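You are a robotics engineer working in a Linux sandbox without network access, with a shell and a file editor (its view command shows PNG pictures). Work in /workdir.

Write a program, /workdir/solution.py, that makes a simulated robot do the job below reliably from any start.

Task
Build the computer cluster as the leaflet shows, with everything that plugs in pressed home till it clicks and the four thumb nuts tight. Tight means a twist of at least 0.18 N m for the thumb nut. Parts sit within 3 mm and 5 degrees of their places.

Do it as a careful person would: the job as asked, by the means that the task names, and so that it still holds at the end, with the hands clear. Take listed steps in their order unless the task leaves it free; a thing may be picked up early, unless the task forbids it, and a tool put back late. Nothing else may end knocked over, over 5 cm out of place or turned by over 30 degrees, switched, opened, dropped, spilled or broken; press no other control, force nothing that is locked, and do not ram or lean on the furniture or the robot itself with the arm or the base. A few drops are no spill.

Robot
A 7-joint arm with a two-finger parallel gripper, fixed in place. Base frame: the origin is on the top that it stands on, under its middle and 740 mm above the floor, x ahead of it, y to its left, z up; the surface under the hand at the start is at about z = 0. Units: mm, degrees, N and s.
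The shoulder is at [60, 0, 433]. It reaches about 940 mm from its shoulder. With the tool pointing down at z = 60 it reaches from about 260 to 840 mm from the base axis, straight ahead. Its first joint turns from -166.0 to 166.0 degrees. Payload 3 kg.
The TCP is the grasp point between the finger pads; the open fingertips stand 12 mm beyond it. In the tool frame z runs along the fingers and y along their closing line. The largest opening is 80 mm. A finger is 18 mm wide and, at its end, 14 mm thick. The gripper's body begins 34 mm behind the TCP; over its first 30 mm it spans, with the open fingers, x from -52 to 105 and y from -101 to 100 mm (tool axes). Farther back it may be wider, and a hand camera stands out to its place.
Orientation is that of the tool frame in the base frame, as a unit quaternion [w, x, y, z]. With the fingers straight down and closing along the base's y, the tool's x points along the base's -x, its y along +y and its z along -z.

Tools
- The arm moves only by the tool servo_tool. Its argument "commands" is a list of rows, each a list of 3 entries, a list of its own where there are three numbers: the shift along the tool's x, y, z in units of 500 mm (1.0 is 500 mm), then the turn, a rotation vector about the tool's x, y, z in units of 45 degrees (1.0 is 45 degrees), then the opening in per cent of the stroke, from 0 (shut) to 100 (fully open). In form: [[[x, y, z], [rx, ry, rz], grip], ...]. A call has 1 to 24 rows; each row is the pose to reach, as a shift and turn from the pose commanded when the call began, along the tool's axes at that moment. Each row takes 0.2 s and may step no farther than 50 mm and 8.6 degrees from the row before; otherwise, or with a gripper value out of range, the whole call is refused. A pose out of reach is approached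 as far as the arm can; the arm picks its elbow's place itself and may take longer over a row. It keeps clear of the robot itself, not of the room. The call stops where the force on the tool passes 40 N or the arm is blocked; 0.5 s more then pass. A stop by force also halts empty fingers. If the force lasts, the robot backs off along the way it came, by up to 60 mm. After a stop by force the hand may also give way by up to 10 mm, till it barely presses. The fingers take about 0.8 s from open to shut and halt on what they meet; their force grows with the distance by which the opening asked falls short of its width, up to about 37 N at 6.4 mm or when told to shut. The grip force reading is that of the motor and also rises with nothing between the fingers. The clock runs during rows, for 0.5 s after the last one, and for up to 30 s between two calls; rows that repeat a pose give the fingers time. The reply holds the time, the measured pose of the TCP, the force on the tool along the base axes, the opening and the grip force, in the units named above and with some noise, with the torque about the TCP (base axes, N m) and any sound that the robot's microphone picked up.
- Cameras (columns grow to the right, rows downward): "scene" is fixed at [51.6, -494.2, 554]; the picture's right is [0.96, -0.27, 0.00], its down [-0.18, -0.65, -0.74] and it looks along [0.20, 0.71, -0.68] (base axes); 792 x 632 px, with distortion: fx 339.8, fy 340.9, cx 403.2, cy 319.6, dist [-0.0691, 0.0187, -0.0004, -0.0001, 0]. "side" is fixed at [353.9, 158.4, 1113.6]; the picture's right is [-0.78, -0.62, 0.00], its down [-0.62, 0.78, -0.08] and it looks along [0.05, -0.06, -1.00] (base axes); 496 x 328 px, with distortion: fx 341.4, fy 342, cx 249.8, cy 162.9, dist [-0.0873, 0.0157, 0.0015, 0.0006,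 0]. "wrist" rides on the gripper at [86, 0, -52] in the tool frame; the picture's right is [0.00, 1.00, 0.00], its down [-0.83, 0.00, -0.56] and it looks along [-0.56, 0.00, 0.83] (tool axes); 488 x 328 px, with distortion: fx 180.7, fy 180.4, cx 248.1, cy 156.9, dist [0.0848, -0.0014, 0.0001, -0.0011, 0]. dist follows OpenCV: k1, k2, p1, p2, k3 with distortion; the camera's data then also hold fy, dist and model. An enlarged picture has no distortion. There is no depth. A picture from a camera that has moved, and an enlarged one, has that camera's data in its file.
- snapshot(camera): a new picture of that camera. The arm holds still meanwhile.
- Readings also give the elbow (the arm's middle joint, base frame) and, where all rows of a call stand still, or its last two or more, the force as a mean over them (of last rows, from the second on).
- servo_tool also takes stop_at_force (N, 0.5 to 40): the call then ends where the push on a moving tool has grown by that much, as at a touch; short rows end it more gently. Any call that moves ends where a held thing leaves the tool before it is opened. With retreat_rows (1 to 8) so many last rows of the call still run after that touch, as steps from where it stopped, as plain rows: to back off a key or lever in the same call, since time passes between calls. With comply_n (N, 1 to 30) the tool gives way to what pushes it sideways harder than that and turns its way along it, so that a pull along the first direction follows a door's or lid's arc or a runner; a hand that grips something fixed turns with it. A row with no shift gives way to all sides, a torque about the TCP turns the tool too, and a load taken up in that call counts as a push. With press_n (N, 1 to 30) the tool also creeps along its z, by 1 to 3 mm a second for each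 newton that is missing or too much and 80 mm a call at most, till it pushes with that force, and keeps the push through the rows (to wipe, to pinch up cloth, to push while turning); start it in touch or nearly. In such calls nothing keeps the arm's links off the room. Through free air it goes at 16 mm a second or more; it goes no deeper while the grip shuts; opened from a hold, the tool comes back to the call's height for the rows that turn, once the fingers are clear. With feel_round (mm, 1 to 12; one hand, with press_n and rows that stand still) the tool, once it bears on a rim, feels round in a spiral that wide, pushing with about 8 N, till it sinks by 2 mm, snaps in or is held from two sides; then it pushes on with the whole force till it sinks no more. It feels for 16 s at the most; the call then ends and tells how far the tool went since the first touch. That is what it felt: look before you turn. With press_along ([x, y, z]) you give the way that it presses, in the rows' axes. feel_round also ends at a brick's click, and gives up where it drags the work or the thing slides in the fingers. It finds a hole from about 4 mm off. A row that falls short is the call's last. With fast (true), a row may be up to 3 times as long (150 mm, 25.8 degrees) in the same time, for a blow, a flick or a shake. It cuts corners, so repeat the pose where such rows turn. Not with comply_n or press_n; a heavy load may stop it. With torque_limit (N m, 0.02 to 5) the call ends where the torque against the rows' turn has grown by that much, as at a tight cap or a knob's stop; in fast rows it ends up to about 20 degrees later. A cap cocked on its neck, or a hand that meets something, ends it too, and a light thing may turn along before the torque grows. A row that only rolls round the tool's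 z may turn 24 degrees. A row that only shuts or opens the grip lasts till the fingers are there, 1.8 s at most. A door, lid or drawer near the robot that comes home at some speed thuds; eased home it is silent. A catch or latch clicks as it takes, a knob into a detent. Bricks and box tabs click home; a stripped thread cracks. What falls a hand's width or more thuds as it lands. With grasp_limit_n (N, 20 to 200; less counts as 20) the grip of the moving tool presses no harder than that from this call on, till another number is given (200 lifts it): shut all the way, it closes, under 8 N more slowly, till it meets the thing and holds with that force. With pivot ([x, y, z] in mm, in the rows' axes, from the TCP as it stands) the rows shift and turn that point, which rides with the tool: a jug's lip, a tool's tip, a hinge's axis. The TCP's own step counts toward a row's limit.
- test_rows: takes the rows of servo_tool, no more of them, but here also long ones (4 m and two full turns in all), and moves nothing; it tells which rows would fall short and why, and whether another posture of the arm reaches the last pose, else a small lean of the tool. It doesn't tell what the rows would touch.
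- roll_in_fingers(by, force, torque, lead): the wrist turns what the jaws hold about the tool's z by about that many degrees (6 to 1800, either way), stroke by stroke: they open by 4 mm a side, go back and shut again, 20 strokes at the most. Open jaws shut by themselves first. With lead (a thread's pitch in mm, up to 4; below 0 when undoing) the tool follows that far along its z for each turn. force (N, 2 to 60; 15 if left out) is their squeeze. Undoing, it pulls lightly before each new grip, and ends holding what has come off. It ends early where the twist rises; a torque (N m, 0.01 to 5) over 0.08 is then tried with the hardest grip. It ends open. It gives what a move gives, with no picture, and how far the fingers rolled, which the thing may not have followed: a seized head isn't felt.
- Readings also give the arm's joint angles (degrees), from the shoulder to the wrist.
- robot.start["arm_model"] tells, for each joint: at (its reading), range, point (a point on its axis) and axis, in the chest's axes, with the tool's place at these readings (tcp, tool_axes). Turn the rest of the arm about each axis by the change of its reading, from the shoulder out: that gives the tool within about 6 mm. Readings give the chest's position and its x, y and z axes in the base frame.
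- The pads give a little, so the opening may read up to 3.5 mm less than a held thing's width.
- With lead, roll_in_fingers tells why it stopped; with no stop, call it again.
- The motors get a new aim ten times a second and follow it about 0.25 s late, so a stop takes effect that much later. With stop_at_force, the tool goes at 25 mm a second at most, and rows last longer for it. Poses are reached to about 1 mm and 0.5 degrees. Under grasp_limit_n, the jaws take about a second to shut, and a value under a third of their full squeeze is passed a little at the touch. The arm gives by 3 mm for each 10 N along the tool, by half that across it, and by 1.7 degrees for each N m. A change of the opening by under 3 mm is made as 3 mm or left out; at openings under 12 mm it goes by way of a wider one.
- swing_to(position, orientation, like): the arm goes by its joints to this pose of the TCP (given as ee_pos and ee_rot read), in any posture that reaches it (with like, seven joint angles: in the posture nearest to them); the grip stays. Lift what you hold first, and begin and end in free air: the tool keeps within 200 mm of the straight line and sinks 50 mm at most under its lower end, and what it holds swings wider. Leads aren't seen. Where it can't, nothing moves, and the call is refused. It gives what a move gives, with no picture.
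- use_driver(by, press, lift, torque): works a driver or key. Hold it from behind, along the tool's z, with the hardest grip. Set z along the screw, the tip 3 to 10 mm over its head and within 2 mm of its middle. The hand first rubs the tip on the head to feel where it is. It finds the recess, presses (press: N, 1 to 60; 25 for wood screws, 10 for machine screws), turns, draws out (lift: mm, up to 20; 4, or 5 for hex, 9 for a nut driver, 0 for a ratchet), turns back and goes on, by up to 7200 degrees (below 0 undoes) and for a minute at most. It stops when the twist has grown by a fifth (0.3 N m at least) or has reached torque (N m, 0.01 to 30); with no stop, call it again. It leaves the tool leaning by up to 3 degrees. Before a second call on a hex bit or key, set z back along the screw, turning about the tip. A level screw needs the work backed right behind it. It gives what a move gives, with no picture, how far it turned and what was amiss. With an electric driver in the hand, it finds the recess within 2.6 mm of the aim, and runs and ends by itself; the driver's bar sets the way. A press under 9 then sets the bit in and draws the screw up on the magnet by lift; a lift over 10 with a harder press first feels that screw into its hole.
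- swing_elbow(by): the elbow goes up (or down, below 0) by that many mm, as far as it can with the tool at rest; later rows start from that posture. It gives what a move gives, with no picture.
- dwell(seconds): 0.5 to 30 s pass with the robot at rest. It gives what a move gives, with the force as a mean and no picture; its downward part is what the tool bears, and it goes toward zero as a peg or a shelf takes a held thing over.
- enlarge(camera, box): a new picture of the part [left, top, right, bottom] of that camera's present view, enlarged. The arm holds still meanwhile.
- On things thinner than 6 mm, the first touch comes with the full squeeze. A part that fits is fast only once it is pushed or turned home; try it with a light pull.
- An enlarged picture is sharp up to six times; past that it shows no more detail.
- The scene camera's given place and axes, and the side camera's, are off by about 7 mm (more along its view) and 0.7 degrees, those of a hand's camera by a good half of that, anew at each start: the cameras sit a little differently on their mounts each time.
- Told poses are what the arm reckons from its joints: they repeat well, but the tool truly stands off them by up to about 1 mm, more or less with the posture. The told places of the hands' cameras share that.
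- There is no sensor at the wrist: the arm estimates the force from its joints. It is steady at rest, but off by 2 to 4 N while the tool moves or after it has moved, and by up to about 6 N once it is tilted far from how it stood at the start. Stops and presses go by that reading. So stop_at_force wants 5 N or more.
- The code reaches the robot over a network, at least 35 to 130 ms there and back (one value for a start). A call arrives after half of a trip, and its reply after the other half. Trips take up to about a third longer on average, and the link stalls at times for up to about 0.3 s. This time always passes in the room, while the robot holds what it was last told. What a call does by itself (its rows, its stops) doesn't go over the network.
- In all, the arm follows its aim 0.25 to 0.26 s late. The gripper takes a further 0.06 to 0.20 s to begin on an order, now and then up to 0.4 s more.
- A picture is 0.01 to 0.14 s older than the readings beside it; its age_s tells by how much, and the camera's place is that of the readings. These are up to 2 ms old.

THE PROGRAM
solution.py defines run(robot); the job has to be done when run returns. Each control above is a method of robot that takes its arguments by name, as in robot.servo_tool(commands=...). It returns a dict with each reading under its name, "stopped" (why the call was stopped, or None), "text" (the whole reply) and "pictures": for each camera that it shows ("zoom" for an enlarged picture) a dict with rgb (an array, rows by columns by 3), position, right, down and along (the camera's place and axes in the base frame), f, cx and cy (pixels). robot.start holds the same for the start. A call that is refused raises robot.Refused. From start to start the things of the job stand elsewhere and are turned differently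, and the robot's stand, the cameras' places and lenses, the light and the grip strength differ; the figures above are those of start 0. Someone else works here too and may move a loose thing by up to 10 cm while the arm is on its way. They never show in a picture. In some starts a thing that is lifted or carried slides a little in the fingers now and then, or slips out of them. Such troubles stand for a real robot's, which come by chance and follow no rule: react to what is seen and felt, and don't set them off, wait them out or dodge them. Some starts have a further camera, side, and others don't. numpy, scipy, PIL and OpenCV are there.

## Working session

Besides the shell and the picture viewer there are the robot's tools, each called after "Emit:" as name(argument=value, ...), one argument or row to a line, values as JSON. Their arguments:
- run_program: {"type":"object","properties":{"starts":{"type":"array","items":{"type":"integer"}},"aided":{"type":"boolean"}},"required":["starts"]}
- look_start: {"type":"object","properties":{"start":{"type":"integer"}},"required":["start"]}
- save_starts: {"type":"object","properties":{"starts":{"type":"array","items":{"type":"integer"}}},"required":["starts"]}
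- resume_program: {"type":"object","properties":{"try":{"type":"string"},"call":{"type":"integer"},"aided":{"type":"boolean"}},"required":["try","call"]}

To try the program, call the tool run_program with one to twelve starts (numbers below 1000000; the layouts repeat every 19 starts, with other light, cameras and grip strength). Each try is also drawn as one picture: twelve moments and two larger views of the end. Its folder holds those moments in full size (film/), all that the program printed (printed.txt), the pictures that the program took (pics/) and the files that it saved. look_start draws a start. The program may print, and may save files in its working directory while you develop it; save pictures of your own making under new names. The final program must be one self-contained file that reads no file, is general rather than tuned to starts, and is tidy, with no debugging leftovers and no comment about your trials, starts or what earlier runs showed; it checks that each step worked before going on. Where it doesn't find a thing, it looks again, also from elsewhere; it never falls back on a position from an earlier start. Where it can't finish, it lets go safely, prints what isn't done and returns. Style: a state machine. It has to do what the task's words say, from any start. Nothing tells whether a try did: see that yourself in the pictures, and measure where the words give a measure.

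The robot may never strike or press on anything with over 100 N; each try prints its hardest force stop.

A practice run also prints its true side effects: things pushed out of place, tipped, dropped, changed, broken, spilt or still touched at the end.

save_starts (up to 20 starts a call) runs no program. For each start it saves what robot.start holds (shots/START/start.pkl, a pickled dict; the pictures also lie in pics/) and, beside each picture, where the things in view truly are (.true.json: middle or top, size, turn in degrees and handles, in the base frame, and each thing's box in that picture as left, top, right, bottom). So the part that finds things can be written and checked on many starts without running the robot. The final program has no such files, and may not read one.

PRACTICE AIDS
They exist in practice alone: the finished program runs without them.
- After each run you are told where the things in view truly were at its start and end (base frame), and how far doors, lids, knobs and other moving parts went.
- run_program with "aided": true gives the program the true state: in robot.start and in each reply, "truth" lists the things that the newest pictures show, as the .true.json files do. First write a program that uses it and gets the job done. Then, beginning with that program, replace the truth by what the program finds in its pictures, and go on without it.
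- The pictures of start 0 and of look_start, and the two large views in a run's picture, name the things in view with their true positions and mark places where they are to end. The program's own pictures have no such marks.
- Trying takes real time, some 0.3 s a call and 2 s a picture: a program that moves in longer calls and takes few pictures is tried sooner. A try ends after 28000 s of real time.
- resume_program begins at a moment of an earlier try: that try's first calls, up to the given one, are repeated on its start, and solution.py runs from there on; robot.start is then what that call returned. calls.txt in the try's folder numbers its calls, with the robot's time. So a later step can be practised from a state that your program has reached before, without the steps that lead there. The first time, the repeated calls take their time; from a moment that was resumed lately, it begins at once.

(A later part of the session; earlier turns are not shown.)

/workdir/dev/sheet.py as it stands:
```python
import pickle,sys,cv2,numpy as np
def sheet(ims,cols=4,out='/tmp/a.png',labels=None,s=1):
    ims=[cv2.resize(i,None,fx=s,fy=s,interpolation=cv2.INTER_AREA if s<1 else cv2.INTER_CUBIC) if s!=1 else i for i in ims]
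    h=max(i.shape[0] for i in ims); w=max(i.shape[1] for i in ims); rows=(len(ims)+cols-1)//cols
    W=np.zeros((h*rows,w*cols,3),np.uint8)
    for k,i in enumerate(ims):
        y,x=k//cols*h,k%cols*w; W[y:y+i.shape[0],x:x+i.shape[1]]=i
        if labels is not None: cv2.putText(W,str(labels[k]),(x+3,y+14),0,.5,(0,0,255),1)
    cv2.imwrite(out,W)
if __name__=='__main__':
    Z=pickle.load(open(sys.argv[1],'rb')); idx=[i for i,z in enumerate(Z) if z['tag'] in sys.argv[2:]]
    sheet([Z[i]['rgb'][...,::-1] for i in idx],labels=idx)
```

View /tmp/a.png

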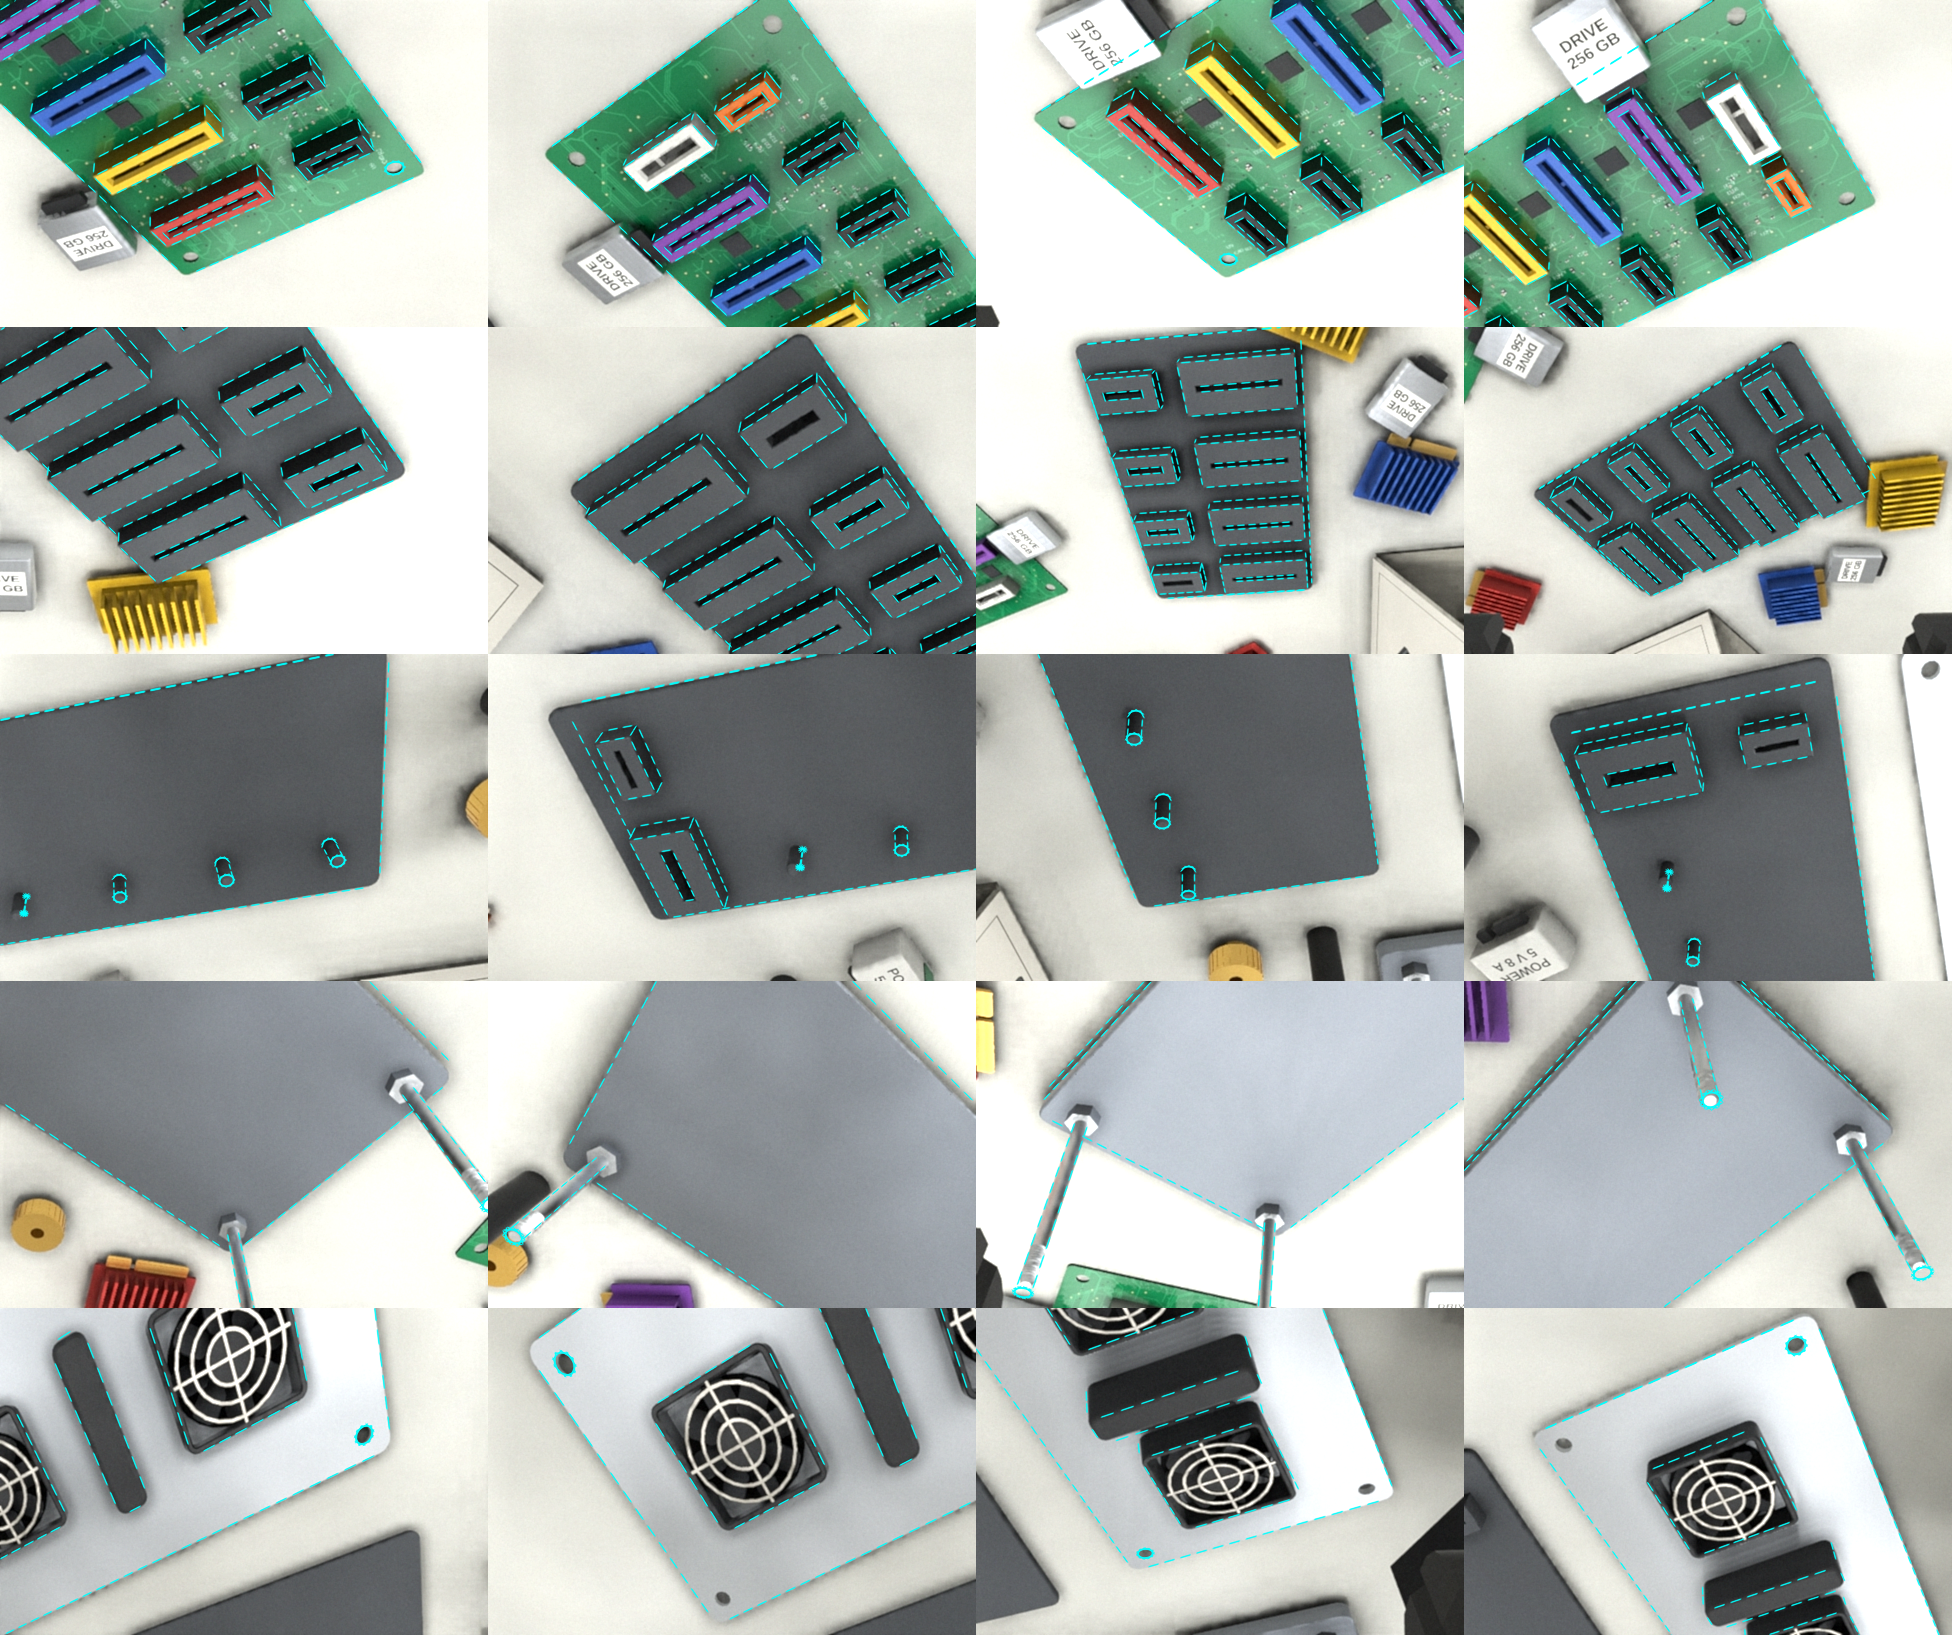

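```bash
cd /workdir; ls -la . dev runs; wc -l dev/*.py
```

```text
.:
total 44
drwxr-xr-x  7 agent agent 4096 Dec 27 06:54 .
drwxr-xr-x 22 root  root  4096 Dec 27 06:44 ..
drwxr-xr-x  2 agent agent 4096 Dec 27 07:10 dev
drwxr-xr-x  2 agent agent 4096 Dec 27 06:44 pics
drwxr-xr-x  8 agent agent 4096 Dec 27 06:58 runs
drwxr-xr-x 21 agent agent 4096 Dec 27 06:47 shots
-rw-r--r--  1 agent agent  534 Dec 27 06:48 show_truth.py
-rw-r--r--  1 agent agent 6572 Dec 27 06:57 solution.py
drwxr-xr-x  3 agent agent 4096 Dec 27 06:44 start0

dev:
total 3832
drwxr-xr-x 2 agent agent    4096 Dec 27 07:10 .
drwxr-xr-x 7 agent agent    4096 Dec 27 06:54 ..
-rw-r--r-- 1 agent agent    2918 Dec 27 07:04 calib0.py
-rw-r--r-- 1 agent agent     813 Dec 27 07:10 devlib.py
-rw-r--r-- 1 agent agent    2553 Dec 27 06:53 exp_lib.py
-rw-r--r-- 1 agent agent    1372 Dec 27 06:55 grid.py
-rw-r--r-- 1 agent agent    1322 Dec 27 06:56 kin0.py
-rw-r--r-- 1 agent agent 3851252 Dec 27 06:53 leaflet.png
-rw-r--r-- 1 agent agent     916 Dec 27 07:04 meas.py
-rw-r--r-- 1 agent agent    2293 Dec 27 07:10 p0_base.py
-rw-r--r-- 1 agent agent   12015 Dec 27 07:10 p1_models.py
-rw-r--r-- 1 agent agent    5966 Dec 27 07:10 p2_vision.py
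-rw-r--r-- 1 agent agent    3052 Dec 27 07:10 shape.py
-rw-r--r-- 1 agent agent     751 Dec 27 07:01 sheet.py
-rw-r--r-- 1 agent agent     176 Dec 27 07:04 x8.npy

runs:
total 32
drwxr-xr-x 8 agent agent 4096 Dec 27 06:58 .
drwxr-xr-x 7 agent agent 4096 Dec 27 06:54 ..
drwxr-xr-x 3 agent agent 4096 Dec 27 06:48 002_start1
drwxr-xr-x 4 agent agent 4096 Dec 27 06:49 003_start3
drwxr-xr-x 4 agent agent 4096 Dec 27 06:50 004_start3
drwxr-xr-x 4 agent agent 4096 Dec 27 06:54 005_start5
drwxr-xr-x 4 agent agent 4096 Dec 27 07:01 006_start8
drwxr-xr-x 4 agent agent 4096 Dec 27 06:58 006_start9
   44 dev/calib0.py
   13 dev/devlib.py
   37 dev/exp_lib.py
   20 dev/grid.py
   26 dev/kin0.py
   16 dev/meas.py
   89 dev/p0_base.py
  233 dev/p1_models.py
  119 dev/p2_vision.py
   44 dev/shape.py
   12 dev/sheet.py
  653 total
```

```bash
cd /workdir/dev; cat p0_base.py p1_models.py
```

```text
"""Builds the computer cluster of the leaflet with one arm and its wrist camera.

Every thing on the table has a model made of boxes and cylinders. The models are fitted to the
wrist camera's pictures, and grips and paths are planned among them. Plug-in parts that lie flat
are first stood up in their tray's holder and then taken again from above.
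Units are mm, degrees and N; a pose is a 4 x 4 matrix.
"""
import itertools
from functools import cached_property

import cv2
import numpy as np
from scipy.spatial.transform import Rotation

cv2.setNumThreads(1)
EX, EY, EZ = AXES = np.eye(3)


# ----------------------------------------------------------------------------- poses

def unit(v):
    v = np.asarray(v, float)
    return v / np.maximum(np.linalg.norm(v, axis=-1, keepdims=True), 1e-9)


def pose(place=(0, 0, 0), axes=AXES):
    out = np.eye(4)
    out[:3, :3], out[:3, 3] = axes, place
    return out


def shift(x=0.0, y=0.0, z=0.0):
    return pose((x, y, z))


def turn(axis, degrees):
    return pose(axes=Rotation.from_rotvec(unit(axis) * np.radians(degrees)).as_matrix())


def flat(x, y, z, yaw):
    return shift(x, y, z) @ turn(EZ, yaw)


def inverse(t):
    return pose(-t[:3, :3].T @ t[:3, 3], t[:3, :3].T)


def carry(t, points):
    return np.asarray(points) @ t[:3, :3].T + t[:3, 3]


def moved(t, by):
    """The pose t, shifted along the base's axes."""
    return pose(t[:3, 3] + by, t[:3, :3])


def twist(t):
    """Shift and rotation vector of a pose."""
    return np.r_[t[:3, 3], Rotation.from_matrix(t[:3, :3]).as_rotvec(degrees=True)]


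def untwist(v):
    return pose(v[:3], Rotation.from_rotvec(v[3:], degrees=True).as_matrix())


def apart(a, b):
    """Distance and angle between two poses."""
    v = twist(inverse(a) @ b)
    return np.linalg.norm(v[:3]), np.linalg.norm(v[3:])


def heading(v):
    return np.degrees(np.arctan2(v[1], v[0]))


def angle(a, b):
    return np.degrees(np.arccos(np.clip(np.dot(unit(a), unit(b)), -1, 1)))


def spread(lo, hi, step):
    """The middles of equal cells, no longer than step, from lo to hi."""
    n = max(1, int(np.ceil((hi - lo) / step)))
    return lo + (np.arange(n) + 0.5) * (hi - lo) / n


def lattice(*ranges):
    return np.stack(np.meshgrid(*ranges, indexing="ij"), -1).reshape(-1, len(ranges))


# ----------------------------------------------------------------------------- models

class Solid:
    """A box, or an upright cylinder within that box. One without thickness is a mark on a face."""

    def __init__(self, x, y, z, colour=None, round=False, hard=True, edges=True, corner=1.0):
        lo, hi = np.array([r if np.ndim(r) else (r, r) for r in (x, y, z)], float).T
        self.lo, self.hi, self.middle, self.half = lo, hi, (lo + hi) / 2, (hi - lo) / 2
        self.mark = self.half.min() == 0
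        self.colour, self.round, self.corner, self.edges = colour, round, corner, edges
        self.hard = hard and not self.mark

    def edge_samples(self, step):
        """Rows of point, tangent, the normals of both faces, and a cylinder's radius for its outline."""
        rows = []
        if self.round:
            radius = self.half[0]
            for a in spread(0, 2 * np.pi, min(step / radius, 0.6)):
                out = np.array([np.cos(a), np.sin(a), 0])
                for end in ([1] if self.mark else [-1, 1]):
                    point = self.middle + radius * out + end * self.half[2] * EZ
                    rows.append(np.r_[point, np.cross(EZ, out), end * EZ, EZ if self.mark else out, 0])
            if not self.mark:
                for z, side in lattice(spread(self.lo[2] + 1, self.hi[2] - 1, step), [-radius, radius]):
                    rows.append(np.r_[self.middle[:2], z, EZ, 0 * EZ, 0 * EZ, side])
            return rows
        for k in range(3):
            if self.half[k] < self.corner + 0.7:
                continue
            i, j = (k + 1) % 3, (k + 2) % 3
            for a, b in itertools.product(*([-1, 1] if self.half[n] else [1] for n in (i, j))):
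                normals = (a * AXES[i], b * AXES[j])
                if self.mark:
                    normals = (AXES[np.argmin(self.half)],) * 2
                for s in spread(self.corner - self.half[k], self.half[k] - self.corner, step):
                    point = self.middle + a * self.half[i] * AXES[i] + b * self.half[j] * AXES[j] + s * AXES[k]
                    rows.append(np.r_[point, AXES[k], normals[0], normals[1], 0])
        return rows

    def skin_samples(self, step, rim=False):
        """Rows of point and normal all over the surface; with rim, out to the very edges."""
        def ticks(k, step=step):
            if rim:
                return np.linspace(self.lo[k], self.hi[k], int(np.ceil(2 * self.half[k] / step)) + 1)
            return spread(self.lo[k], self.hi[k], min(step, max(self.half[k], 2.5)))

        faces = []
        for k, side in itertools.product(range(3), (-1, 1)):
            if (self.mark and (self.half[k] or side < 0)) or (self.round and k < 2):
                continue
            points = lattice(*([self.middle[k] + side * self.half[k]] if n == k else ticks(n) for n in range(3)))
            if self.round:
                points = points[np.linalg.norm((points - self.middle)[:, :2], axis=1) < self.half[0]]
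            faces.append(np.c_[points, np.tile(side * AXES[k], (len(points), 1))])
        if self.round and not self.mark:
            a, z = lattice(spread(0, 2 * np.pi, min(step / self.half[0], 0.8)), ticks(2)).T
            out = np.c_[np.cos(a), np.sin(a), 0 * a]
            faces.append(np.c_[self.middle[:2] + self.half[0] * out[:, :2], z, out])
        return np.vstack(faces)


def about(middle, size):
    return middle - size / 2, middle + size / 2


def cylinder(x, y, diameter, z, colour=None, **more):
    return Solid(about(x, diameter), about(y, diameter), z, colour, round=True, **more)


def slotted(x, y, block, slot, z, colour, inside=None):
    """A socket or a tray's holder: a block with the mouth of a slot on its top."""
    return [Solid(about(x, block[0]), about(y, block[1]), z, colour),
            Solid(about(x, slot[0]), about(y, slot[1]), z[1], inside)]


class Model:
    """The shape and the colours of one kind of thing."""

    def __init__(self, solids, step):
        self.solids, self.step = solids, step
        hard = [s for s in solids if s.hard]
        self.middles, self.halves = np.array([s.middle for s in hard]), np.array([s.half for s in hard])
        self.rounds = np.array([s.round for s in hard])
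        self.lo, self.hi = (self.middles - self.halves).min(0), (self.middles + self.halves).max(0)
        self.middle, self.radius = (self.lo + self.hi) / 2, np.linalg.norm(self.hi - self.lo) / 2
        self.corners = lattice(*zip(self.lo, self.hi))

    def distance(self, points):
        """Signed distance of points, given in the model's frame, from its surface."""
        d = np.abs(points[..., None, :] - self.middles)
        d[..., self.rounds, :2] = np.linalg.norm(d[..., self.rounds, :2], axis=-1, keepdims=True) * [1, 0]
        d -= self.halves
        return (np.linalg.norm(np.maximum(d, 0), axis=-1) + np.minimum(d.max(-1), 0)).min(-1)

    def hides(self, points, eye):
        """Which points lie behind the model as seen from eye; all in the model's frame."""
        ray = eye - points
        slope = 1 / np.where(np.abs(ray) < 1e-6, 1e-6, ray)[:, None]
        start = points[:, None] - self.middles
        a, b = (-self.halves - start) * slope, (self.halves - start) * slope
        near, far = np.minimum(a, b).max(-1), np.maximum(a, b).min(-1)
        if self.rounds.any():
            s, r = start[:, self.rounds, :2], ray[:, None, :2]
            rr = (r * r).sum(-1) + 1e-9
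            mid = -(s * r).sum(-1) / rr
            room = mid ** 2 - ((s * s).sum(-1) - self.halves[self.rounds, 0] ** 2) / rr
            half = np.sqrt(np.abs(room)) * np.sign(room)
            near[:, self.rounds] = np.maximum(near[:, self.rounds], mid - half)
            far[:, self.rounds] = np.minimum(far[:, self.rounds], mid + half)
        return ((np.maximum(near, 0) < far) & (near < 1)).any(1)

    @cached_property
    def edges(self):
        rows = np.array([row for s in self.solids if s.edges for row in s.edge_samples(self.step)])
        return rows[(rows[:, 12] != 0) | (self.distance(rows[:, :3] + 0.1 * (rows[:, 6:9] + rows[:, 9:12])) > 0)]

    def edges_from(self, eye):
        """Points and tangents of the edges, which of them an eye sees, and the points lifted off the surface."""
        points, tangents, one, two, radius = np.split(self.edges, [3, 6, 9, 12], axis=1)
        sight = unit(eye - points)
        side = unit(np.cross(tangents, sight)) * radius
        points = points + side
        lifted = points + 0.1 * (one + two + unit(side))
        facing = (np.maximum((one * sight).sum(1), (two * sight).sum(1)) > 0.12) | (radius[:, 0] != 0)
        facing &= np.abs((tangents * sight).sum(1)) < 0.97
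        facing[facing] = ~self.hides(lifted[facing], eye)
        return points, tangents, facing, lifted

    @cached_property
    def skin(self):
        """Points, normals and colours on the faces that show a known colour."""
        rows, colours = [], []
        for k, solid in enumerate(self.solids):
            if solid.colour:
                own = solid.skin_samples(self.step * 1.6)
                own = own[self.distance(own[:, :3] + 0.1 * own[:, 3:]) > 0]
                for mark in self.solids[k + 1:]:
                    if mark.mark:
                        own = own[(np.abs(own[:, :3] - mark.middle) > mark.half + 0.5).any(1)]
                rows.append(own)
                colours += [solid.colour] * len(own)
        rows = np.vstack(rows)
        return rows[:, :3], rows[:, 3:], np.array(colours)

    def skin_from(self, eye):
        points, normals, _ = self.skin
        facing = (normals * unit(eye - points)).sum(1) > 0.25
        facing[facing] = ~self.hides((points + 0.1 * normals)[facing], eye)
        return facing

    @cached_property
    def shell(self):
        """Points all over the surface, for clearances."""
        points = np.vstack([s.skin_samples(min(max(2.5, s.half.max() / 12), 12), rim=True)[:, :3]
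                            for s in self.solids if s.hard])
        return points[self.distance(points) > -0.3].astype(np.float32)


CARD_COLOURS = ("red", "yellow", "blue", "purple")
STUDS = lattice([-101.0, 101.0], [-51.0, 51.0])
BOARD_SEAT, STUD_TOP, SOCKET_TOP, HOLDER_TOP, SPACER_LENGTH = 14.0, 92.0, 12.0, 12.0, 60.0
CARD_SOCKETS = {colour: (-71.0 + 40 * k, 21.5) for k, colour in enumerate(CARD_COLOURS)}
DRIVE_SOCKETS = [(x, -36.5) for x, _ in CARD_SOCKETS.values()]
POWER_SOCKET, FUSE_SOCKET = (83.5, 13.0), (83.5, -27.0)
CARD_HOLDERS = [(x, 30.0) for x in (-72.0, -24.0, 24.0, 72.0)]
DRIVE_HOLDERS = [(x, -33.0) for x, _ in CARD_HOLDERS]
POWER_HOLDER, FUSE_HOLDER = (99.0, 26.0), (99.0, -28.0)
PEGS = [(x, 28.0) for x in (-91.0, -46.0, -1.0, 44.0)]


def card_model(colour):
    """Like all plug-in parts it stands along z with its tab below z = 0. Its fins face +x."""
    fins = [Solid(14.8, about(y, 1.6), (0, 36), colour) for y in np.linspace(-21.2, 21.2, 9)]
    return Model([Solid((1.2, 14.8), (-22, 22), (0, 36), colour), Solid((-1.2, 1.2), (-28, 28), (0, 42), colour),
                  Solid((-1.2, 1.2), (-22, 8.8), (-7, 0), "brass"), Solid((-1.2, 1.2), (11.2, 22), (-7, 0), "brass"),
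                  fins[2], fins[4], fins[6]], 5)


def board_model():
    top = (2, SOCKET_TOP)
    solids = [Solid((-111, 111), (-61, 61), (0, 2), "green", corner=5)]
    solids += [cylinder(x, y, 7, 2) for x, y in STUDS]
    for colour, (x, y) in CARD_SOCKETS.items():
        solids += slotted(x, y, (13, 54), (4.5, 46.5), top, colour)
    for x, y in DRIVE_SOCKETS:
        solids += slotted(x, y, (11, 30), (5.5, 22.5), top, "black")
    solids += slotted(*POWER_SOCKET, (14, 36), (5.5, 28.5), top, "pale")
    return Model(solids + slotted(*FUSE_SOCKET, (10, 24), (4.5, 18), top, "orange"), 8)


def card_tray_model():
    solids = [Solid((-97, 97), (-60, 60), (0, 4), "dark", corner=6)]
    for card, drive in zip(CARD_HOLDERS, DRIVE_HOLDERS):
        solids += slotted(*card, (29, 62), (4.5, 47), (4, HOLDER_TOP), "dark")
        solids += slotted(*drive, (19, 36), (5.5, 23), (4, HOLDER_TOP), "dark")
    return Model(solids, 8)


def power_tray_model():
    solids = [Solid((-117, 117), (-54, 54), (0, 4), "dark", corner=6)]
    solids += slotted(*POWER_HOLDER, (25, 44), (6, 28.5), (4, HOLDER_TOP), "dark")
    solids += slotted(*FUSE_HOLDER, (13, 25), (4.5, 18), (4, HOLDER_TOP), "dark")
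    return Model(solids + [cylinder(x, y, 5, (4, 18)) for x, y in PEGS], 6)


def base_model():
    solids = [Solid((-118, 118), (-68, 68), (0, 6), "steel", corner=8)]
    for x, y in STUDS:
        solids += [cylinder(x, y, 13, (6, BOARD_SEAT), edges=False), cylinder(x, y, 5.6, (BOARD_SEAT, STUD_TOP))]
    return Model(solids, 8)


def deck_model():
    solids = [Solid((-7, 7), (-32, 32), (3, 23), "black", corner=4), Solid((-111, 111), (-61, 61), (0, 3), "pale", corner=6)]
    solids += [Solid(about(x, 50), (-25, 25), (3, 13), "grille", corner=4) for x in (-55, 55)]
    return Model(solids + [cylinder(x, y, 7, 3) for x, y in STUDS], 8)


MODELS = {
    **{colour: card_model(colour) for colour in CARD_COLOURS},
    "drive": Model([Solid((-5, 5), (-15, 15), (0, 36), "pale"), Solid((-1.7, 1.7), (-10, 10), (-6, 0), "black"),
                    Solid(5, (-12.5, 12.5), (12.5, 28.5)), Solid(5, (-10, 10), (15, 26), "print", edges=False)], 3.5),
    "power": Model([Solid((-10, 10), (-19, 19), (0, 26), "pale"), Solid((-1.7, 1.7), (-13, 3.8), (-6, 0), "black"),
                    Solid((-1.7, 1.7), (6.2, 13), (-6, 0), "black"), Solid((-5, 5), (4, 14), 26, "green"),
                    Solid(10, (-12, 12), (7, 19), "print", edges=False)], 3.5),
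    "fuse": Model([Solid((-3, 3), (-9.5, 9.5), (0, 13), "orange"), Solid((-1, 1), (-7.8, 7.8), (-6, 0), "pale")], 2),
    "spacer": Model([cylinder(0, 0, 15, (-30, 30), "black")], 4),
    "nut": Model([cylinder(0, 0, 26, (-8, 8), "brass"), cylinder(0, 0, 6.4, 8)], 4),
    "board": board_model(), "deck": deck_model(), "base": base_model(),
    "card tray": card_tray_model(), "power tray": power_tray_model(),
}
```

```bash
cd /workdir/dev; cat p2_vision.py devlib.py shape.py
```

```text
# ----------------------------------------------------------------------------- pictures

class View:
    """An enlarged picture of the wrist camera, with the hand as it stood."""

    def __init__(self, picture, mount, tool, opening):
        self.rgb, self.f = picture["rgb"], picture["f"]
        self.centre = np.array([picture["cx"], picture["cy"]]) - 0.5
        self.size = np.array(self.rgb.shape[1::-1])
        axes = np.array([picture[k] for k in ("right", "down", "along")]).T
        self.told = pose(picture["position"], Rotation.from_matrix(axes).as_matrix())
        self.tool, self.opening = tool, opening
        self.aim(mount)

    def aim(self, mount):
        """Takes account of how the camera truly sits on its mount."""
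        self.camera = self.told @ mount
        self.eye, self.axes = self.camera[:3, 3], self.camera[:3, :3]

    def project(self, points):
        c = (points - self.eye) @ self.axes
        return c[..., :2] / np.maximum(c[..., 2:], 1) * self.f + self.centre

    def inside(self, pixels, margin=2):
        return ((pixels >= margin) & (pixels <= self.size - 1 - margin)).all(-1)

    def ground(self, pixels, z):
        """Where the rays through these pixels meet the level z."""
        ray = np.insert((pixels - self.centre) / self.f, 2, 1, axis=-1) @ self.axes.T
        return self.eye + ray * ((z - self.eye[2]) / np.minimum(ray[..., 2:], -1e-3))

    def scale(self, point):
        """Pixels to the mm at a point."""
        return self.f / max((point - self.eye) @ self.axes[:, 2], 20)

    @cached_property
    def tone(self):
        return cv2.GaussianBlur(np.log(self.rgb.astype(np.float32) + 40), (0, 0), 0.7)


def sample(image, pixels):
    pixels = pixels.astype(np.float32)
    return cv2.remap(image, pixels, None, cv2.INTER_LINEAR, borderMode=cv2.BORDER_REPLICATE)


class Edges:
    """A model's edges in one view, each with the steps in tone that cross its normal."""

    def __init__(self, model, at, view, reach, covers):
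        points, tangents, seen, lifted = model.edges_from(carry(inverse(at), view.eye))
        points, lifted = carry(at, points), carry(at, lifted)
        seen &= view.inside(view.project(points), 3)
        for cover, place in covers:
            back = inverse(place)
            seen[seen] = ~cover.hides(carry(back, lifted[seen]), carry(back, view.eye))
        self.view, self.index, self.count = view, np.flatnonzero(seen), int(seen.sum())
        self.local = carry(inverse(at), points[seen])
        if not self.count:
            return
        self.pixels = view.project(points[seen])
        along = unit(view.project(points[seen] + tangents[seen] @ at[:3, :3].T) - self.pixels)
        self.normals = along[:, ::-1] * [-1, 1]
        span = int(np.ceil(reach)) + 2
        line = self.pixels[:, None] + np.arange(-span, span + 1)[:, None] * self.normals[:, None]
        profile = sum(sample(view.tone, line + s * along[:, None]) for s in (-2, 0, 2)) / 3
        step = np.linalg.norm(profile[:, 2:] - profile[:, :-2], axis=2) / 2
        before, here, after = step[:, :-2], step[:, 1:-1], step[:, 2:]
        bend = np.minimum(before - 2 * here + after, -1e-6)
        self.offsets = np.arange(2 - span, span - 1) + np.clip((before - after) / (2 * bend), -0.5, 0.5)
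        self.strength = np.where((here >= before) & (here > after), here ** 2 / (here ** 2 + 0.02 ** 2), 0)
        self.strength *= (here / step.max(1, keepdims=True).clip(1e-6)) ** 0.3

    def misses(self, at, width):
        """For each point the way to the likeliest step (pixels), and how much that step counts."""
        now = ((self.view.project(carry(at, self.local)) - self.pixels) * self.normals).sum(1)
        way = self.offsets - now[:, None]
        worth = self.strength * np.exp(-0.5 * (way / width) ** 2)
        best = np.arange(self.count), worth.argmax(1)
        return way[best], worth[best]

    def slopes(self, at, frame):
        """How the points move along their normals with a small twist in the given frame."""
        view, points = self.view, carry(at, self.local)
        c = (points - view.eye) @ view.axes
        push = np.c_[self.normals, -(self.normals * c[:, :2]).sum(1) / c[:, 2]] * (view.f / c[:, 2:])
        push = push @ view.axes.T @ frame[:3, :3]
        return np.c_[push, np.cross(carry(inverse(frame), points), push) * np.radians(1)]


FREE = (30, 30, 30, 30, 30, 30)
LEVEL = (30, 30, 0.02, 0.01, 0.01, 30)


def fit(model, at, views, doubt=FREE, reach=3.0, covers=lambda view: (), frame=None):
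    """Moves a model till its edges lie on the pictures' edges.

    doubt holds how far the pose may be off along and about the axes of frame (the model's own if not given),
    reach how many mm the edges are looked for. Gives the pose and the share of the edges that were met.
    """
    hinge = shift(*model.middle) if frame is None else inverse(at) @ frame
    start, stiffness, support = at @ hinge, 1 / np.square(doubt), 0.0
    for part in (1.0, 0.45, 0.2):
        widths = [max(reach * part * view.scale(at[:3, 3]), 1.6) / 2 for view in views]
        found = [(Edges(model, at, view, 2.5 * width, covers(view)), width) for view, width in zip(views, widths)]
        found = [(edges, width) for edges, width in found if edges.count > 3]
        if not found:
            return at, 0.0
        for _ in range(4):
            normal, pull = np.diag(stiffness), -stiffness * twist(inverse(start) @ at @ hinge)
            for edges, width in found:
                way, worth = edges.misses(at, width)
                slopes = edges.slopes(at, at @ hinge)
                weighted = slopes.T * (worth / width ** 2 * min(1, 40 / edges.count))
                normal, pull = normal + weighted @ slopes, pull + weighted @ way
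            at = at @ hinge @ untwist(np.linalg.solve(normal, pull)) @ inverse(hinge)
        support = np.concatenate([edges.misses(at, 1.0)[1] for edges, _ in found]).mean()
    return at, float(support)


import glob,pickle,os,sys
HERE=os.path.dirname(os.path.abspath(__file__))
for f in sorted(glob.glob(HERE+'/p[0-9]_*.py')): exec(compile(open(f).read(),f,'exec'))
from sheet import sheet
np.set_printoptions(precision=2,suppress=True,linewidth=160)
def draw(view,items,s=2,gain=1):
    im=cv2.resize(np.clip(view.rgb[...,::-1]*float(gain),0,255).astype('u1'),None,fx=s,fy=s,interpolation=cv2.INTER_CUBIC)
    for model,at in items:
        p,t,seen,_=model.edges_from(carry(inverse(at),view.eye)); h=model.step*.3
        a=(view.project(carry(at,(p-t*h)[seen]))+.5)*s-.5; b=(view.project(carry(at,(p+t*h)[seen]))+.5)*s-.5
        for u,v in zip(a,b):
            if abs(u).max()<5000 and abs(v).max()<5000: cv2.line(im,tuple((u*16).astype(int)),tuple((v*16).astype(int)),(255,255,0),1,cv2.LINE_AA,4)
    return im
from devlib import *
Z=pickle.load(open('../runs/006_start8/pics.pkl','rb')); x8=np.load('x8.npy'); mount=untwist(np.r_[x8[:3],np.degrees(x8[3:])])
V=lambda ids:[View(Z[i],mount,None,80) for i in ids]
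def lying(kind,x,y,yaw,sign=1):
    m=MODELS[kind]; R=flat(0,0,0,yaw)@pose(axes=np.array([[0,0,1],[0,-1,0],[1,0,0]]).T)
    return shift(x,y,-m.lo[0])@R@shift(0,0,-m.middle[2])
def faces(model,at,views,rounds=(1.5,1,.6),doubt=(30,30,.02,.01,.01,30),reach=3):
    at,sup=fit(model,at,views,doubt=doubt,reach=reach)
    for w in rounds:
        own=np.array([k for k,s in enumerate(model.solids) if s.edges for row in s.edge_samples(model.step)])
        rows=np.array([row for s in model.solids if s.edges for row in s.edge_samples(model.step)])
        own=own[(rows[:, 12] != 0) | (model.distance(rows[:, :3] + 0.1 * (rows[:, 6:9] + rows[:, 9:12])) > 0)]
        n=6*len(model.solids); d=np.zeros(n); E=[Edges(model,at,v,3*w*v.scale(at[:3,3]),()) for v in views]; E=[e for e in E if e.count>3]
        Js=[]
        for e in E:
            push=e.slopes(at,at)[:,:3]; J=np.zeros((e.count,n))
            for r,i in enumerate(e.index):
                s=model.solids[own[i]]; rel=(e.local[r]-s.middle)
                for k in range(3):
                    if s.half[k]==0: J[r,own[i]*6+k]=push[r,k]
                    else: u=np.clip(rel[k]/s.half[k],-1,1); J[r,own[i]*6+k]=push[r,k]*(1-u)/2; J[r,own[i]*6+3+k]=push[r,k]*(1+u)/2
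            Js.append(J)
        for it in range(8):
            N=np.eye(n)*1.; b=-d.copy()
            for e,J in zip(E,Js):
                wd=max(.7,w*e.view.scale(at[:3,3])*(1 if it<4 else .5)); way=e.offsets-(J@d)[:,None]; wo=e.strength*np.exp(-.5*(way/wd)**2); k=np.arange(e.count),wo.argmax(1)
                N+=(J.T*wo[k])@J; b+=(J.T*wo[k])@way[k]
            d+=np.linalg.solve(N,b)
        info=np.diag(N).reshape(-1,6); new=[]
        for s,dd in zip(model.solids,d.reshape(-1,6)):
            lo=s.lo+dd[:3]; hi=np.where(s.half==0,lo,s.hi+dd[3:]); 
            if s.round: r=(hi-lo)[:2].mean()/2; c=(hi+lo)/2; lo[:2]=c[:2]-r; hi[:2]=c[:2]+r
            new.append(Solid(*zip(lo,hi),s.colour,round=s.round,hard=s.hard,edges=s.edges,corner=s.corner))
        model=Model(new,model.step)
    print('support',round(sup,2),'pose',at[:3,3],heading(at[:3,0]).round(2))
    for s,i in zip(model.solids,info):
        if s.edges: print('  ','mark' if s.mark else s.colour,'mid',s.middle[:2],'size',2*s.half[:2],'x',s.lo[0].round(2),s.hi[0].round(2),'z',s.lo[2].round(2),s.hi[2].round(2))
    return model,at
if __name__=='__main__':
  ims=[]
  for kind,at,ids in [('board',flat(521,258,0,-116),[2,3,6,7,10,11,12,14]),('card tray',flat(680,95,0,-136)@flat(0,-3,0,-1.3),[54,55,57,58,59,60]),('power tray',flat(260,-310,0,-136)@flat(-5,-6,0,1),[63,64,66,67,69,70,71]),
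     ('base',flat(378,-27,0,-136)@flat(-4,-5,0,1),[24,25,27,28,30,31,32,33]),('deck',flat(147,-206,0,-131.5),[79,80,82,83,85,86])]:
    print(kind); m,at=faces(MODELS[kind],at,V(ids)); ims+=[draw(v,[(m,at)],1,1.3) for v in V(ids[2:6])]
  sheet(ims)
```

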